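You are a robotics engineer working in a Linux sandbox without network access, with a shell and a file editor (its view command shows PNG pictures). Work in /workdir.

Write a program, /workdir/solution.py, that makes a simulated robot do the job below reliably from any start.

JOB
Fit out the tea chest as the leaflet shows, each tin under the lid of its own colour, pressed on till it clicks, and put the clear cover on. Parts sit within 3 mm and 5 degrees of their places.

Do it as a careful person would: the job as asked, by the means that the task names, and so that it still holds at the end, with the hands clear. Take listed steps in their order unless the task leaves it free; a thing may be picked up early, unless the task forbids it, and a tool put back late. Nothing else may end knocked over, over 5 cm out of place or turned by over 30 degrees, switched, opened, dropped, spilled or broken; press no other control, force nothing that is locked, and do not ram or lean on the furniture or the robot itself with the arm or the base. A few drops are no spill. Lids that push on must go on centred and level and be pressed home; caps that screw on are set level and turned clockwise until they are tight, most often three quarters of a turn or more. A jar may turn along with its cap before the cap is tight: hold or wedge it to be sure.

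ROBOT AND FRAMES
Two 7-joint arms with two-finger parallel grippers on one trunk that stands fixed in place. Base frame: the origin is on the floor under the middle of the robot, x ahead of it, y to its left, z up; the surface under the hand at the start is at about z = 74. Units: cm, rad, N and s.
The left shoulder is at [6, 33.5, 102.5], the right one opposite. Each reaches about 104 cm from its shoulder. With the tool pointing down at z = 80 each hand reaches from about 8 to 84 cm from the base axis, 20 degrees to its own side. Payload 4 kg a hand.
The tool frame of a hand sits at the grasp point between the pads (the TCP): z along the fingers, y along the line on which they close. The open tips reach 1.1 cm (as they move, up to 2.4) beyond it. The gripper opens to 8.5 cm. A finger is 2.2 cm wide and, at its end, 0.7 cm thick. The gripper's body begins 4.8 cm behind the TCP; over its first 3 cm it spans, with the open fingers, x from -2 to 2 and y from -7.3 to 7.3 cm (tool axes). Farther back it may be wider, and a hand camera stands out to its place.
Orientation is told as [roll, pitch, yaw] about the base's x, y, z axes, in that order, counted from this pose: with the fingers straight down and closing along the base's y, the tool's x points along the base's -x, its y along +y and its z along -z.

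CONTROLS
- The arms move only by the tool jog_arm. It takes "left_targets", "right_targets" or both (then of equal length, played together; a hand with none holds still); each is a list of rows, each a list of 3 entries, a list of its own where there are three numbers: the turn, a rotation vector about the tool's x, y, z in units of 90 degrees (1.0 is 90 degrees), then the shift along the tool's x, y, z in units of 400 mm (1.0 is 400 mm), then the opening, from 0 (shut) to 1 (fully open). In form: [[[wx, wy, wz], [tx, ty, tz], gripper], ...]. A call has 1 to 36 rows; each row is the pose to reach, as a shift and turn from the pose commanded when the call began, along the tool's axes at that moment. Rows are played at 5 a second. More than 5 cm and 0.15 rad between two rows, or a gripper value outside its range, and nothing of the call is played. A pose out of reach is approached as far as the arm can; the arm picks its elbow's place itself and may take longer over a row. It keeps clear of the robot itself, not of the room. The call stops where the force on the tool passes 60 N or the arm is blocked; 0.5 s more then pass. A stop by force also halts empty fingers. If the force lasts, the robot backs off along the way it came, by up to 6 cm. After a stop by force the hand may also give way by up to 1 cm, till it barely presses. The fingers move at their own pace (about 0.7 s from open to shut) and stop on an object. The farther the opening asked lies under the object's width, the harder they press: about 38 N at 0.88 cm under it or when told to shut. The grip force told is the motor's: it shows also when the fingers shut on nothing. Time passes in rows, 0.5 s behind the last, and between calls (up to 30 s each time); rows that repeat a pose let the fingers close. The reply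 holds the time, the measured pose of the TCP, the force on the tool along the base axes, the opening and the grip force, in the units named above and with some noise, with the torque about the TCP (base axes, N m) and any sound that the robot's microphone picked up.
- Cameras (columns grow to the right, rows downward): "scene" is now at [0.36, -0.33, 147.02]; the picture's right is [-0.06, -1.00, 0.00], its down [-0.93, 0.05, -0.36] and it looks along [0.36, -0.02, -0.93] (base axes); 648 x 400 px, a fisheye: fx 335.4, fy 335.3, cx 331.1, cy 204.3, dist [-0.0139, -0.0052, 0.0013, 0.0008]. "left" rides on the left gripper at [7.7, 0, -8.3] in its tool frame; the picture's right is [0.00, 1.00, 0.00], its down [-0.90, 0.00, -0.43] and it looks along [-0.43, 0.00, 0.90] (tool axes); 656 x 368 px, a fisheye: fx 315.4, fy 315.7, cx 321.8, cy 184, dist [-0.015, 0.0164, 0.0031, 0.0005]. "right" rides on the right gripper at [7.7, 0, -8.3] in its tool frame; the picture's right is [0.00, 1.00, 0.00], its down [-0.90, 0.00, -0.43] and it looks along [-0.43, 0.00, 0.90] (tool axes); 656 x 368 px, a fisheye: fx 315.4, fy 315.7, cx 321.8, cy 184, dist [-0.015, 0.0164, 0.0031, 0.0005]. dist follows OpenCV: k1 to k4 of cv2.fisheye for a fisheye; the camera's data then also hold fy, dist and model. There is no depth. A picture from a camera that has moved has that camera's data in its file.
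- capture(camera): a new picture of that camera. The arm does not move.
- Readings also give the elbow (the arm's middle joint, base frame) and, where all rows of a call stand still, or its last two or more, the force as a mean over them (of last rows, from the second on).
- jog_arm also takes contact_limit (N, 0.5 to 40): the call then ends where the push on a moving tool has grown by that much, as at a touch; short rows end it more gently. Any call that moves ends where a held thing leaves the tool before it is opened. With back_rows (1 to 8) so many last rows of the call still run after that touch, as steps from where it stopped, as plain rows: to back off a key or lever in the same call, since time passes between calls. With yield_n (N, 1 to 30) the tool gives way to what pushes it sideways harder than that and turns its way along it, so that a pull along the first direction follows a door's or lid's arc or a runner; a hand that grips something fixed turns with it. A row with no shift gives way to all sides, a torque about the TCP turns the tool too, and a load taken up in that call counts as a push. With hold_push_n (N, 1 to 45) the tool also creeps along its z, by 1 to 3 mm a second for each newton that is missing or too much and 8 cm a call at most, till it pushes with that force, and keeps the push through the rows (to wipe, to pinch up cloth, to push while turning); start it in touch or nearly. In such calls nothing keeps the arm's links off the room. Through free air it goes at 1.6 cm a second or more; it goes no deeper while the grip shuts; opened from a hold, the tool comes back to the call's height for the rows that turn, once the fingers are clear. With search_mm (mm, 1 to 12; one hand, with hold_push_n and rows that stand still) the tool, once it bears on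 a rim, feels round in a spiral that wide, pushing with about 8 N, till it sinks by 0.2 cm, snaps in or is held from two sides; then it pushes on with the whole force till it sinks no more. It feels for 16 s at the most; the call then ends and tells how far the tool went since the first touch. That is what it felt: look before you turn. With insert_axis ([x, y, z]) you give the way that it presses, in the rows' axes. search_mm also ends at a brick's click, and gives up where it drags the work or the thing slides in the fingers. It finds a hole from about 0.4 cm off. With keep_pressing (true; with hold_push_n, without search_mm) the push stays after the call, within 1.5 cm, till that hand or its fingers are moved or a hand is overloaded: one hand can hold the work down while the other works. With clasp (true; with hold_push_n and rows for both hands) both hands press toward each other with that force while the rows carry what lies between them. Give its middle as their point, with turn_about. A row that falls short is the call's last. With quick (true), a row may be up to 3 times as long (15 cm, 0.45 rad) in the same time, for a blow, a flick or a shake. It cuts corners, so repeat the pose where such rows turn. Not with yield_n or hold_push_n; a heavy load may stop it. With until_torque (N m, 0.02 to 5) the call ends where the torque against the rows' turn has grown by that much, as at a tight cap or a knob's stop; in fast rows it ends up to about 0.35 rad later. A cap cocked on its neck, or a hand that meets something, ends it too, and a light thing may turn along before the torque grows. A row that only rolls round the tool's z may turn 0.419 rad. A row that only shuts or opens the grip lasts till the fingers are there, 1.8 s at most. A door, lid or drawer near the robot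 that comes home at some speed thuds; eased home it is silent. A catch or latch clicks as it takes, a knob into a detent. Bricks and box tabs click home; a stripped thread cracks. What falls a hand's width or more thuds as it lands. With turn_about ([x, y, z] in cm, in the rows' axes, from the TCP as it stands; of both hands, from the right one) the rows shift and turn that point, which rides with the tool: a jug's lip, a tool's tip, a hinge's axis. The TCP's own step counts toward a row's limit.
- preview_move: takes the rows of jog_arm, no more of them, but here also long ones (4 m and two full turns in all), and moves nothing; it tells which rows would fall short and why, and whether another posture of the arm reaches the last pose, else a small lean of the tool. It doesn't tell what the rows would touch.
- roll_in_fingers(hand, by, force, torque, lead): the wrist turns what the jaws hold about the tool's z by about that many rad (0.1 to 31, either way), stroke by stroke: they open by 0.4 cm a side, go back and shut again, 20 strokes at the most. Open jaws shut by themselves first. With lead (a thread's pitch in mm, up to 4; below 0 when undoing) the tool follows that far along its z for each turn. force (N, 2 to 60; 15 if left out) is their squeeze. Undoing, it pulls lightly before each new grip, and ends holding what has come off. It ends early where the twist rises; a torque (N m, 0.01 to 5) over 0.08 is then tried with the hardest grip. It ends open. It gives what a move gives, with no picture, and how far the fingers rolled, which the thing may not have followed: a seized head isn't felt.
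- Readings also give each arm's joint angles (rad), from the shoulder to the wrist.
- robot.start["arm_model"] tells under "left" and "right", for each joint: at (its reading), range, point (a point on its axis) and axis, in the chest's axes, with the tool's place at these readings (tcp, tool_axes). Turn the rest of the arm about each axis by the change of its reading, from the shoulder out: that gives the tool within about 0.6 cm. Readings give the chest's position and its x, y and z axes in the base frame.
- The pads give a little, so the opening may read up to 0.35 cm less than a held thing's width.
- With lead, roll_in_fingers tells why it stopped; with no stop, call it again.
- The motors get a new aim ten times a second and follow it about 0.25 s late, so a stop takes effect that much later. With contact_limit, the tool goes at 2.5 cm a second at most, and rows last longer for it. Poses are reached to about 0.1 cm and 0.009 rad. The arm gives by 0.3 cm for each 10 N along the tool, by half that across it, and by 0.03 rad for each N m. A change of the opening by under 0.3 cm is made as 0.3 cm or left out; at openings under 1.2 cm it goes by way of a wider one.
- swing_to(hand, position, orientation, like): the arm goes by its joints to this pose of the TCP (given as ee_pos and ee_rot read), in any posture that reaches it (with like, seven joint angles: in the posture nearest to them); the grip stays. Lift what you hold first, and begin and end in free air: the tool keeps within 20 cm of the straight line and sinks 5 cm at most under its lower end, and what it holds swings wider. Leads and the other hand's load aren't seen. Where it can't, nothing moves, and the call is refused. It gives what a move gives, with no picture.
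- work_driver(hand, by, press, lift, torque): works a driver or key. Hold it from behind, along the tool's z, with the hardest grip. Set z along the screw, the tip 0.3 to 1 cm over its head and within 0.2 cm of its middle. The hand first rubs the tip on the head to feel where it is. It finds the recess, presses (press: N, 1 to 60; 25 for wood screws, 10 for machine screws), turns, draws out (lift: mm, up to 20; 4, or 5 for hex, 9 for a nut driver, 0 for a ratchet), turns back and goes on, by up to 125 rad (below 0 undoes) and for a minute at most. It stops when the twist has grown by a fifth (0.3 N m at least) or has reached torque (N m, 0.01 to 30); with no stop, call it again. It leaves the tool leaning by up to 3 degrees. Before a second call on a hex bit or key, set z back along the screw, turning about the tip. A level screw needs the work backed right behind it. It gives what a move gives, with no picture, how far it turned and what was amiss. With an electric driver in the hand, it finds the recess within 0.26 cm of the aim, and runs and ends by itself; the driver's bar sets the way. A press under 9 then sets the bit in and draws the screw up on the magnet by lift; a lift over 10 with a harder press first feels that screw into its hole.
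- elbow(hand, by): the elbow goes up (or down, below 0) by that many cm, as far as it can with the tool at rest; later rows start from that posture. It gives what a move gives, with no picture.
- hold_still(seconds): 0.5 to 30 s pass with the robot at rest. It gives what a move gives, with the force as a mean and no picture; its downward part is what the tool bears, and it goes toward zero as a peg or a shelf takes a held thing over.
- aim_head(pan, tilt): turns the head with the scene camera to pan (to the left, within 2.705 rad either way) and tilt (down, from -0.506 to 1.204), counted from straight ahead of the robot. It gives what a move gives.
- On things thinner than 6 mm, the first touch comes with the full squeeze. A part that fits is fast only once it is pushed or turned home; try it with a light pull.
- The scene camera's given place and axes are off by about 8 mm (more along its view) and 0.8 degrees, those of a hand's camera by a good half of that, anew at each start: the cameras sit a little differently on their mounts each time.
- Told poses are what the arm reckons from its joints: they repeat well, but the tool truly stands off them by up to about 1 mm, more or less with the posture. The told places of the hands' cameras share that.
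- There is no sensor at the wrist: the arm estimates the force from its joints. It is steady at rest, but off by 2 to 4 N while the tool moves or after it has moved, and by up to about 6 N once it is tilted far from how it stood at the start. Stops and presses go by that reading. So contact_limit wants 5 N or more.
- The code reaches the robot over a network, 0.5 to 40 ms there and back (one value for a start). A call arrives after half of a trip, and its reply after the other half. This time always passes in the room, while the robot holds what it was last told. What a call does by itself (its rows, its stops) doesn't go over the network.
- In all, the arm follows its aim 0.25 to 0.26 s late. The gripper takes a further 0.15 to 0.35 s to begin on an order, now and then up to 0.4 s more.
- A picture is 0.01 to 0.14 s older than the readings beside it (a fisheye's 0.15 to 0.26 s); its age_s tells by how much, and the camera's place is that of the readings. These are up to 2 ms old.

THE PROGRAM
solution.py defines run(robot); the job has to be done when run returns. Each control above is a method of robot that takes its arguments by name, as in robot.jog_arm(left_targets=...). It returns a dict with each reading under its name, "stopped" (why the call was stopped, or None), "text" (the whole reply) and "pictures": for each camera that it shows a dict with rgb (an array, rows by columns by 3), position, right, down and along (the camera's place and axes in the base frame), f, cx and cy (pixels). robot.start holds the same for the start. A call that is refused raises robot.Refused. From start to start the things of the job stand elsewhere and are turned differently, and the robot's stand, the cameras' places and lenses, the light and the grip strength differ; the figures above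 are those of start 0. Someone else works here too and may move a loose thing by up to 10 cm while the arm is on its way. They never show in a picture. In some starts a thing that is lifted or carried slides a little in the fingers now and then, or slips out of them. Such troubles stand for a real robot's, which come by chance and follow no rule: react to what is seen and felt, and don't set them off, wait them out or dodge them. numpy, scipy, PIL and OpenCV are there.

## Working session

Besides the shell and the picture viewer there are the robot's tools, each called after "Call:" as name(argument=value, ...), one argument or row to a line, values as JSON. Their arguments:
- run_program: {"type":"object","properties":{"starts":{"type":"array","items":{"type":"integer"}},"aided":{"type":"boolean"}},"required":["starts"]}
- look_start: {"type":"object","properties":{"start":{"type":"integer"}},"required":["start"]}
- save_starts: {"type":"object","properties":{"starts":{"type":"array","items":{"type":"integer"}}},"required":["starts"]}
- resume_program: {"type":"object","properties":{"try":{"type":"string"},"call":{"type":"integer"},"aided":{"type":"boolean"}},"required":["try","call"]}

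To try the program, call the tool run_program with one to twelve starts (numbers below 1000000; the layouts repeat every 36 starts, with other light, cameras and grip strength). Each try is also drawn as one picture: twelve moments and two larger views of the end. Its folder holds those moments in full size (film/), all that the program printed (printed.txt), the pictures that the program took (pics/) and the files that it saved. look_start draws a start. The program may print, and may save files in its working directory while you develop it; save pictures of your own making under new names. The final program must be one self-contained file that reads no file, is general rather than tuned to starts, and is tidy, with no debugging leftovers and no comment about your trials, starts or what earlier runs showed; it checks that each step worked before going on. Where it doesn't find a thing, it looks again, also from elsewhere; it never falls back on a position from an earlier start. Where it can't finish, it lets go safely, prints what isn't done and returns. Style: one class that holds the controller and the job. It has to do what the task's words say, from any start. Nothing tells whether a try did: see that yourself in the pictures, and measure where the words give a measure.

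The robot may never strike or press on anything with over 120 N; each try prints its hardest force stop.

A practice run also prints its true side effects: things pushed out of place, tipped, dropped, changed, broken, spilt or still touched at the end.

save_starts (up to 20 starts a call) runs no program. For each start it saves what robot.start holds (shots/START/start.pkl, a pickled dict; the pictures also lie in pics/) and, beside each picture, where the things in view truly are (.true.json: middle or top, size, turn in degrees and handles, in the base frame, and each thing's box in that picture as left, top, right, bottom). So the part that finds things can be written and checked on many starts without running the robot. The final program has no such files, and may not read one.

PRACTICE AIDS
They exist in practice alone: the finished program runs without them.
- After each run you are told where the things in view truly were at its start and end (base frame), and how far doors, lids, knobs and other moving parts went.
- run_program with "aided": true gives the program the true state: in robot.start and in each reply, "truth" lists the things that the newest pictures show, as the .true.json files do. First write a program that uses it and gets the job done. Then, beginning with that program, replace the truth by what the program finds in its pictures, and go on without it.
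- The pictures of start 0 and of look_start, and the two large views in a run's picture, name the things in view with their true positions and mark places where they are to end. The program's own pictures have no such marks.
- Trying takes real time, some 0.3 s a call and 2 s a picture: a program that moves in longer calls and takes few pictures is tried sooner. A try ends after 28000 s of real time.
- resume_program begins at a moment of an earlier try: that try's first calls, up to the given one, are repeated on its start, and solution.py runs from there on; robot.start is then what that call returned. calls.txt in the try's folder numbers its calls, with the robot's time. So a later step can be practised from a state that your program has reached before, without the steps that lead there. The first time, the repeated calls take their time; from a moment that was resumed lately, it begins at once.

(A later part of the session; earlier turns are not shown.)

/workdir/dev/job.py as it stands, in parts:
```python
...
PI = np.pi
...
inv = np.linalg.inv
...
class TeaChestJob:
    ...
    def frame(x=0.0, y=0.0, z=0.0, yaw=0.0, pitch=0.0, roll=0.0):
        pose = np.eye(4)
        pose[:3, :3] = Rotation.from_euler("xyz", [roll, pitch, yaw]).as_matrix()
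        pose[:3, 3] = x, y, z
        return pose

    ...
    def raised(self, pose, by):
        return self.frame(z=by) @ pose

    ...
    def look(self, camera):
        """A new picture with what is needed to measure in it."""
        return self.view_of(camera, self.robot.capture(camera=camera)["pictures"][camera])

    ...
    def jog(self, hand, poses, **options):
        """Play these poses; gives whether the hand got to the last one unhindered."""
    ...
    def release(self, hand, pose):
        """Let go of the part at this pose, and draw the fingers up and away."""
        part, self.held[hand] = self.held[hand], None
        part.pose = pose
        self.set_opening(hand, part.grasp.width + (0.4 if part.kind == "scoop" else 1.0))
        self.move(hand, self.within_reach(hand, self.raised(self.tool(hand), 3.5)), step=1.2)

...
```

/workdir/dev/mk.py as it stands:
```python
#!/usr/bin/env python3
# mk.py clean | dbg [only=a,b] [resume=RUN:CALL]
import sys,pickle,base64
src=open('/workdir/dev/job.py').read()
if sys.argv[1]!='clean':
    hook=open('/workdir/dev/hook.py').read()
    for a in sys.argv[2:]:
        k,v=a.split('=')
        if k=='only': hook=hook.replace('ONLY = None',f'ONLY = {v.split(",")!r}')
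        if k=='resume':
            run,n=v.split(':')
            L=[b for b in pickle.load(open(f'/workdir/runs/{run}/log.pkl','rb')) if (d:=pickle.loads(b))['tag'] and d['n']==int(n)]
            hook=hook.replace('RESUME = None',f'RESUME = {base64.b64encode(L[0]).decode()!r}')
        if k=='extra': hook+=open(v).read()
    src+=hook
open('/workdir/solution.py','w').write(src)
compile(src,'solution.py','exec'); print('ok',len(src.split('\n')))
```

```bash
cd /workdir; dev/sum.sh 026_start41 | head -30; grep -n "" runs/026_start41/log.txt | sed -n 44,110p | cut -c1-200
```

```text
#### 026_start41
   FOUND long divider call 206 tilt 0 (35.93 -30.14 74.00 | -60.0 -0.0 -0.0) err[ 0.03 -0.14  0.  ] 0.0deg
   FOUND long divider call 268 tilt 0 (36.07 -30.20 74.00 | -60.1 -0.0 0.0) err[-0.03 -0.1   0.  ] -0.1deg
   FOUND long divider call 340 tilt 0 (36.09 -30.28 74.00 | -59.9 -0.0 -0.0) err[-0.01 -0.18  0.  ] 0.1deg
   LOST long divider call 348 at (36.12 -30.07 84.36 | -59.9 -0.0 -179.9)
   FOUND long divider call 409 tilt 0 (35.88 -29.92 74.00 | -60.2 0.0 -0.0) err[-0.02 -0.02  0.  ] -0.2deg
   FOUND long divider call 457 tilt 0 (35.90 -30.00 74.00 | -60.3 0.0 0.0) err[-0.1 -0.   0. ] -0.3deg
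   LOST long divider call 487 at (36.12 -28.29 90.43 | -54.5 -0.1 179.9)
   FOUND long divider call 496 tilt 0 (35.97 -30.13 74.00 | -60.2 0.0 -0.0) err[-0.03 -0.03  0.  ] -0.2deg
   Stopped: the long divider could not be put in its place
  long@88 L105 PD11 None/None/None/None/None
44:    fit long divider 0.51 (57.60 3.77 75.24 | -90.6 -0.0 0.0) err[-0.   -0.13 -0.36] -0.6deg truetilt 5 shift (0.00 0.00 0.00 | 0.0 -0.0 0.0)
45:    fit long divider 0.26 (57.59 3.79 75.20 | -90.8 -0.0 0.0) err[-0.01 -0.11 -0.4 ] -0.8deg truetilt 5 shift (0.00 0.00 0.00 | 0.0 -0.0 0.0)
46:    offset long divider None (-1.85 0.00 0.75 | -0.0 -0.0 0.0)
47:    fit long divider 1.00 (57.66 3.70 75.51 | -89.6 -5.1 0.0) err[ 0.06 -0.05 -0.09] 0.4deg truetilt 5 shift (0.00 0.00 0.00 | 0.0 -0.0 0.0)
48:    fit long divider 1.00 (57.66 3.70 75.52 | -89.6 -4.9 0.0) err[ 0.06 -0.05 -0.08] 0.4deg truetilt 5 shift (0.00 0.00 0.00 | 0.0 -0.0 0.0)
49:    fit long divider 1.00 (57.66 3.70 75.52 | -89.6 -5.3 -0.0) err[ 0.06 -0.04 -0.09] 0.4deg truetilt 5 shift (0.00 0.00 0.00 | 0.0 -0.0 0.0)
50:    fit long divider 0.30 (57.59 3.87 77.29 | -89.0 10.1 0.3) err[-0.01 -0.33  1.67] 1.0deg truetilt 5 shift (0.00 0.00 0.00 | 0.0 -0.0 0.0)
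51:    fit long divider 0.28 (57.45 3.49 76.50 | -91.3 -12.5 0.3) err[-0.15 -0.05  0.86] -1.3deg truetilt 5 shift (0.00 0.00 0.00 | 0.0 -0.0 0.0)
52:    fit long divider 1.00 (57.66 3.70 75.53 | -89.6 -5.1 0.0) err[ 0.06 -0.05 -0.08] 0.4deg truetilt 5 shift (0.00 0.00 0.00 | 0.0 -0.0 0.0)
53:    fit long divider 0.32 (57.63 3.92 76.97 | -89.5 6.8 0.1) err[ 0.03 -0.18  1.36] 0.5deg truetilt 5 shift (0.00 0.00 0.00 | 0.0 -0.0 0.0)
54:    fit long divider 0.51 (57.30 3.77 77.10 | -89.7 -5.4 -0.0) err[-0.3   0.03  1.49] 0.3deg truetilt 5 shift (0.00 0.00 0.00 | 0.0 -0.0 0.0)
55:    fit long divider 0.26 (57.59 4.05 78.69 | -89.5 16.9 0.1) err[-0.01 -0.35  3.02] 0.5deg truetilt 5 shift (0.00 0.00 0.00 | 0.0 -0.0 0.0)
56:    fit long divider 0.26 (57.48 3.55 79.00 | -89.3 -15.2 -0.2) err[-0.12  0.09  3.34] 0.7deg truetilt 5 shift (0.00 0.00 0.00 | 0.0 -0.0 0.0)
57:    plan long divider right cost 0.9 pick (57.66 4.09 79.84 | -89.6 -5.1 0.0)
58:  [109] t198 park>travel 19  L [40.92 50.98 96.79] [0.002, 0.003, -3.14] F[-1.3, -0.7, 0.0] w8.52 g0.0
59:  [110] t203 approach>travel 20  R [57.33  2.4  89.41] [-0.002, 0.3, -1.566] F[-0.6, 2.6, 1.0] w8.52 g0.0
60:  [111] look right (approach)
61:    fit long divider 1.00 (57.54 3.64 75.52 | -89.6 -5.1 -0.0) err[-0.06 -0.11 -0.09] 0.4deg truetilt 5
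62:    fit long divider 1.00 (57.54 3.64 75.52 | -89.6 -5.1 0.0) err[-0.06 -0.11 -0.09] 0.4deg truetilt 5
63:    search green tin 0.98 (41.76 14.40 74.00 | -24.4 0.0 0.0) err[-0.44 -0.2   0.  ]
64:    fit green tin 1.00 (42.07 14.56 74.00 | -24.4 -0.0 0.0) err[-0.13 -0.04  0.  ]
65:    fit green tin 0.81 (42.06 14.53 74.00 | -24.4 -0.0 0.0) err[-0.14 -0.07  0.  ]
66:    search purple tin 0.16 (61.92 18.52 74.00 | -110.0 0.0 0.0) err[ 0.72 -1.78  0.  ]
67:    search yellow lid 0.99 (44.08 2.04 74.00 | 20.4 -0.0 0.0) err[-0.02  0.14  0.05]
68:    fit yellow lid 0.77 (43.92 1.85 74.00 | 20.4 -0.0 0.0) err[-0.18 -0.05  0.05]
69:    fit yellow lid 0.92 (43.92 1.86 74.00 | 20.4 -0.0 0.0) err[-0.18 -0.04  0.05]
70:    plan long divider left cost 0.8 pick (57.54 4.02 79.85 | 90.4 5.1 -0.0)
71:  [112] t208 park>travel 20  R [ 41.04 -51.06  97.04] [0.003, 0.003, 3.142] F[0.6, 2.2, 2.2] w8.52 g0.1
72:  [113] t212 approach>travel 18  L [57.26  4.94 91.04] [0.005, 0.304, 1.578] F[-2.5, 0.6, 1.6] w8.52 g0.1
73:  [114] look left (approach)
74:    fit long divider 1.00 (57.62 3.69 75.52 | -89.7 -5.1 0.0) err[ 0.02 -0.06 -0.09] 0.3deg truetilt 5
75:    fit long divider 1.00 (57.62 3.69 75.52 | -89.7 -5.1 0.0) err[ 0.02 -0.06 -0.09] 0.3deg truetilt 5
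76:    search green tin 0.03 (46.44 2.28 74.00 | -8.9 0.0 0.0) err[  4.24 -12.32   0.  ]
77:    search purple tin 0.81 (61.20 20.44 74.00 | -100.4 0.0 0.0) err[0.   0.14 0.  ]
78:    fit purple tin 1.00 (61.20 20.26 74.00 | -100.4 -0.0 0.0) err[-0.   -0.04  0.  ]
79:    fit purple tin 1.00 (61.19 20.26 74.00 | -100.4 -0.0 0.0) err[-0.01 -0.04  0.  ]
80:    search yellow lid 0.98 (43.88 2.24 74.00 | -7.1 0.0 0.0) err[-0.22  0.34  0.05]
81:    fit yellow lid 0.67 (44.04 1.92 74.00 | -7.1 -0.0 0.0) err[-0.06  0.02  0.05]
82:    fit yellow lid 0.90 (44.05 1.92 74.00 | -7.1 -0.0 0.0) err[-0.05  0.02  0.05]
83:    plan long divider left cost 0.8 pick (57.62 4.07 79.84 | 90.3 5.1 -0.0)
84:  [115] t215 grab>travel 5  L [57.64  4.13 82.6 ] [0.0, 0.091, 1.578] F[-2.0, 0.2, -0.4] w1.88 g0.0
85:  [116] t217 grab>move 6 {'contact_limit': 10} L [57.65  4.04 79.83] [0.0, 0.091, 1.578] F[-1.8, -0.5, 0.5] w1.88 g0.1
86:  [117] t218 grab>set_opening 2  L [57.66  4.05 79.84] [0.0, 0.08, 1.579] F[-1.0, 0.0, 1.1] w0.48 g32.5
87:  [118] t219 pick>move 3  L [57.65  4.08 81.85] [0.0, 0.077, 1.58] F[-3.0, -0.5, -6.9] w0.48 g32.2
88:  [119] t221 line_up>travel 8  L [57.5   3.88 85.02] [-0.002, 0.007, 1.568] F[-1.4, -0.2, -6.7] w0.48 g32.3
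89:  [120] look left (line_up)
90:    fit chest 0.22 (57.42 1.90 74.00 | -89.2 -0.0 0.0) err[ 0.02 -0.3  -4.5 ] 0.8deg truetilt 6
91:    fit chest 0.11 (57.44 1.89 74.00 | -88.5 -0.0 0.0) err[ 0.04 -0.31 -4.5 ] 1.5deg truetilt 6
92:  [121] t223 look_at>travel 7  L [57.32  2.15 95.69] [-0.003, 0.297, 1.564] F[-1.9, -0.1, -6.0] w0.48 g32.7
93:  [122] look left (look_at)
94:    search chest 0.55 (45.23 -6.50 74.00 | -97.9 -0.0 0.0) err[-11.98  -5.7  -15.7 ] -6.9deg truetilt 10
95:    fit chest 0.21 (57.48 1.49 74.00 | -89.8 -0.0 0.0) err[  0.28   2.29 -15.7 ] 1.2deg truetilt 10
96:    fit chest 0.12 (57.49 1.48 74.00 | -90.1 -0.0 0.0) err[  0.29   2.28 -15.7 ] 0.9deg truetilt 10
97:    fit chest 0.46 (46.39 -7.01 74.00 | -97.2 -0.0 0.0) err[-10.81  -6.21 -15.7 ] -6.2deg truetilt 10
98:    fit chest 0.25 (46.36 -7.02 74.00 | -97.3 -0.0 0.0) err[-10.84  -6.22 -15.7 ] -6.3deg truetilt 10
99:  [123] t229 park>travel 18  L [40.97 51.   96.89] [0.007, -0.004, 3.142] F[-1.2, -0.1, -6.7] w0.48 g31.5
100:  [124] t230 overview>head_views aim_head {'pan': 0, 'tilt': 1.0} L [40.97 51.   96.88] [0.007, -0.004, 3.142] F[-1.2, 0.0, -6.6] w0.48 g32.2
101:  [125] t231 overview>head_views hold_still {'seconds': 0.5} L [40.97 51.   96.88] [0.007, -0.004, 3.142] F[-1.3, -0.2, -6.6] w0.48 g31.9
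102:  [126] look scene (head_views)
103:    search chest 0.51 (56.10 56.50 74.00 | -12.7 -0.0 0.0) err[ 13.6   5.5 -15.5] -12.7deg truetilt 8
104:  [127] t233 overview>head_views aim_head {'pan': 0.3, 'tilt': 0.9} L [40.97 51.   96.88] [0.007, -0.004, 3.142] F[-1.3, -0.2, -6.7] w0.48 g32.6
105:  [128] t234 overview>head_views hold_still {'seconds': 0.5} L [40.97 51.   96.88] [0.007, -0.002, 3.142] F[-1.4, -0.1, -6.6] w0.48 g31.6
106:  [129] look scene (head_views)
107:    search chest 0.52 (55.27 58.38 74.00 | -3.4 0.0 0.0) err[ 12.88   7.38 -15.1 ] -3.4deg truetilt 9
108:  [130] t236 overview>head_views aim_head {'pan': -0.3, 'tilt': 0.9} L [41.02 51.02 97.23] [0.005, 0.005, 3.142] F[-3.2, -0.5, -0.6] w0.48 g32.2
109:  [131] t237 overview>head_views hold_still {'seconds': 0.5} L [40.96 50.99 97.09] [0.007, 0.0, 3.142] F[-3.0, -0.6, -1.0] w0.48 g32.5
110:  [132] look scene (head_views)
```

View /workdir/runs/026_start41/film.png

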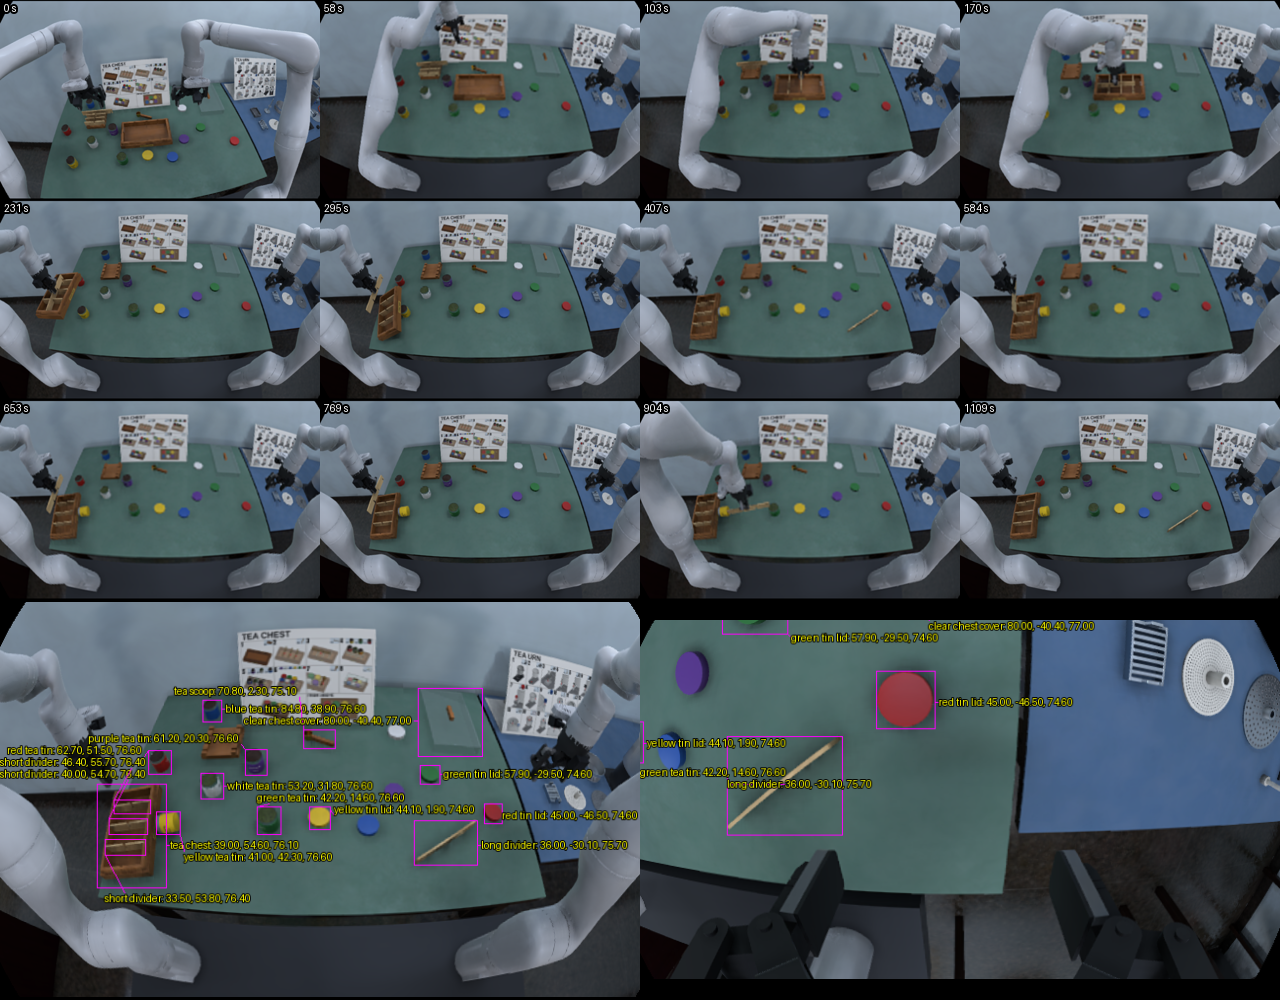

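```bash
cd /workdir; cat > dev/x6.py <<'E'

class Debug(Debug):
    def run(self):
        part = self.dividers[3]; hand = "left"
        target = self.chest.pose @ part.home
        def tool(height, shift=0.0):
            return self.raised(target @ self.frame(shift), height) @ inv(part.grip)
        for rep in range(3):
            h = self.tool(hand)[2, 3] - tool(0)[2, 3]
            print("height", h, self.state["left_wrist_torque"])
            if h < 0.2: break
            n = int((h + 0.4) / 0.04)
            self.jog(hand, [tool(h - 0.04 * k, 0.2 * np.sin(k * PI / 4)) for k in range(1, n + 1)], contact_limit=22)
            self.look(hand)
            print([t for t in self.robot.truth if t["name"] in ("long divider", "tea chest")])
        self.release(hand, target)
        self.look(hand)
        print([t for t in self.robot.truth if t["name"] in ("long divider", "tea chest")])
E
python3 dev/mk.py dbg resume=025_start41:82 extra=/workdir/dev/x6.py
```

```text
ok 1921
```

Call:
resume_program(
  try="025_start41",
  call=84,
  aided=true,
)

```text
start 41: the program ran to its end; ended at 179 s after 5 calls; force stops 0; side effects: none; picture: runs/027_start41/film.png
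truly, at the start (base frame, cm): tea chest middle [57.5, 2.0, 76.1], turned -90.0 degrees; short divider middle [66.0, 32.0, 77.5], turned -90.0 degrees; short divider middle [69.0, 32.0, 77.5], turned -90.0 degrees; short divider middle [72.0, 32.0, 77.5], turned -90.0 degrees; long divider middle [75.0, 32.0, 77.5], turned -90.0 degrees; red tea tin middle [62.7, 51.5, 76.6], turned 27.0 degrees; green tea tin middle [42.2, 14.6, 76.6], turned -139.0 degrees; yellow tea tin middle [40.7, 42.4, 76.6], turned -76.0 degrees; blue tea tin middle [84.8, 38.9, 76.6], turned 132.0 degrees; white tea tin middle [53.2, 31.8, 76.6], turned 19.0 degrees; purple tea tin middle [61.2, 20.3, 76.6], turned -81.0 degrees; tea scoop middle [70.8, 2.3, 75.1], turned -26.0 degrees; clear chest cover middle [80.0, -40.4, 77.0], turned -2.0 degrees; red tin lid middle [45.0, -46.5, 74.6], turned -10.0 degrees; green tin lid middle [57.9, -29.5, 74.6], turned 41.0 degrees; yellow tin lid middle [44.1, 1.9, 74.6], turned -87.0 degrees
truly, at the end (base frame, cm): tea chest middle [57.5, 2.0, 76.1], turned -90.0 degrees; short divider middle [57.4, 7.5, 76.4], turned -180.0 degrees; short divider middle [57.4, 1.0, 76.4], turned -180.0 degrees; short divider middle [57.4, -5.5, 76.4], turned -180.0 degrees; long divider middle [57.4, 3.7, 76.4], turned -90.0 degrees; green tea tin middle [42.2, 14.6, 76.6], turned -139.0 degrees; yellow tea tin middle [40.7, 42.4, 76.6], turned -76.0 degrees; blue tea tin middle [84.8, 38.9, 76.6], turned 132.0 degrees; white tea tin middle [53.2, 31.8, 76.6], turned 19.0 degrees; purple tea tin middle [61.2, 20.3, 76.6], turned -81.0 degrees; tea scoop middle [70.8, 2.3, 75.1], turned -26.0 degrees; clear chest cover middle [80.0, -40.4, 77.0], turned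 -2.0 degrees; red tin lid middle [45.0, -46.5, 74.6], turned -10.0 degrees; green tin lid middle [57.9, -29.5, 74.6], turned 41.0 degrees; yellow tin lid middle [44.1, 1.9, 74.6], turned -87.0 degrees; blue tin lid middle [41.6, -10.3, 74.6], turned -37.0 degrees
]
[{'name': 'tea chest', 'centre': [57.5, 2.0, 76.1], 'size': [27.3, 16.1, 4.2], 'yaw': -90.0, 'tilt': 0, 'foot_top_z': [74.0, 78.2]}, {'name': 'long divider', 'centre': [57.4, 3.7, 76.4], 'size': [20.6, 0.5, 3.4], 'yaw': -90.0, 'tilt': 0, 'foot_top_z': [74.7, 78.1]}]
calls 87 cpu 0 robot time 179.4
```

```bash
cd /workdir; cat runs/027_start41/log.txt | cut -c1-400
```

```text
height 0.7900352687033347 [-0.09, -0.07, 0.16]
  [83] t176 _run_module_as_main>_run_code 29 {'contact_limit': 22} L [57.4   3.77 78.91] [0.003, 0.019, -1.578] F[-1.4, -2.4, 4.9] w0.48 g31.9
  [84] look left (_run_code)
[{'name': 'tea chest', 'centre': [57.5, 2.0, 76.1], 'size': [27.3, 16.1, 4.2], 'yaw': -90.0, 'tilt': 0, 'foot_top_z': [74.0, 78.2]}, {'name': 'long divider', 'centre': [57.4, 3.8, 76.4], 'size': [20.6, 0.5, 3.4], 'yaw': -90.0, 'tilt': 0, 'foot_top_z': [74.7, 78.1]}]
height -0.12996473129666697 [0.51, -0.08, 0.17]
  [85] t178 release>set_opening 2  L [57.39  3.79 78.96] [0.004, 0.019, -1.576] F[-2.5, -1.4, -0.5] w1.48 g0.0
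  [86] t179 release>move 3  L [57.38  4.04 82.22] [0.003, 0.01, -1.576] F[-1.7, -0.7, -0.3] w1.48 g0.1
  [87] look left (_run_code)
[{'name': 'tea chest', 'centre': [57.5, 2.0, 76.1], 'size': [27.3, 16.1, 4.2], 'yaw': -90.0, 'tilt': 0, 'foot_top_z': [74.0, 78.2]}, {'name': 'long divider', 'centre': [57.4, 3.7, 76.4], 'size': [20.6, 0.5, 3.4], 'yaw': -90.0, 'tilt': 0, 'foot_top_z': [74.7, 78.1]}]
calls 87 cpu 0 robot time 179.4
```

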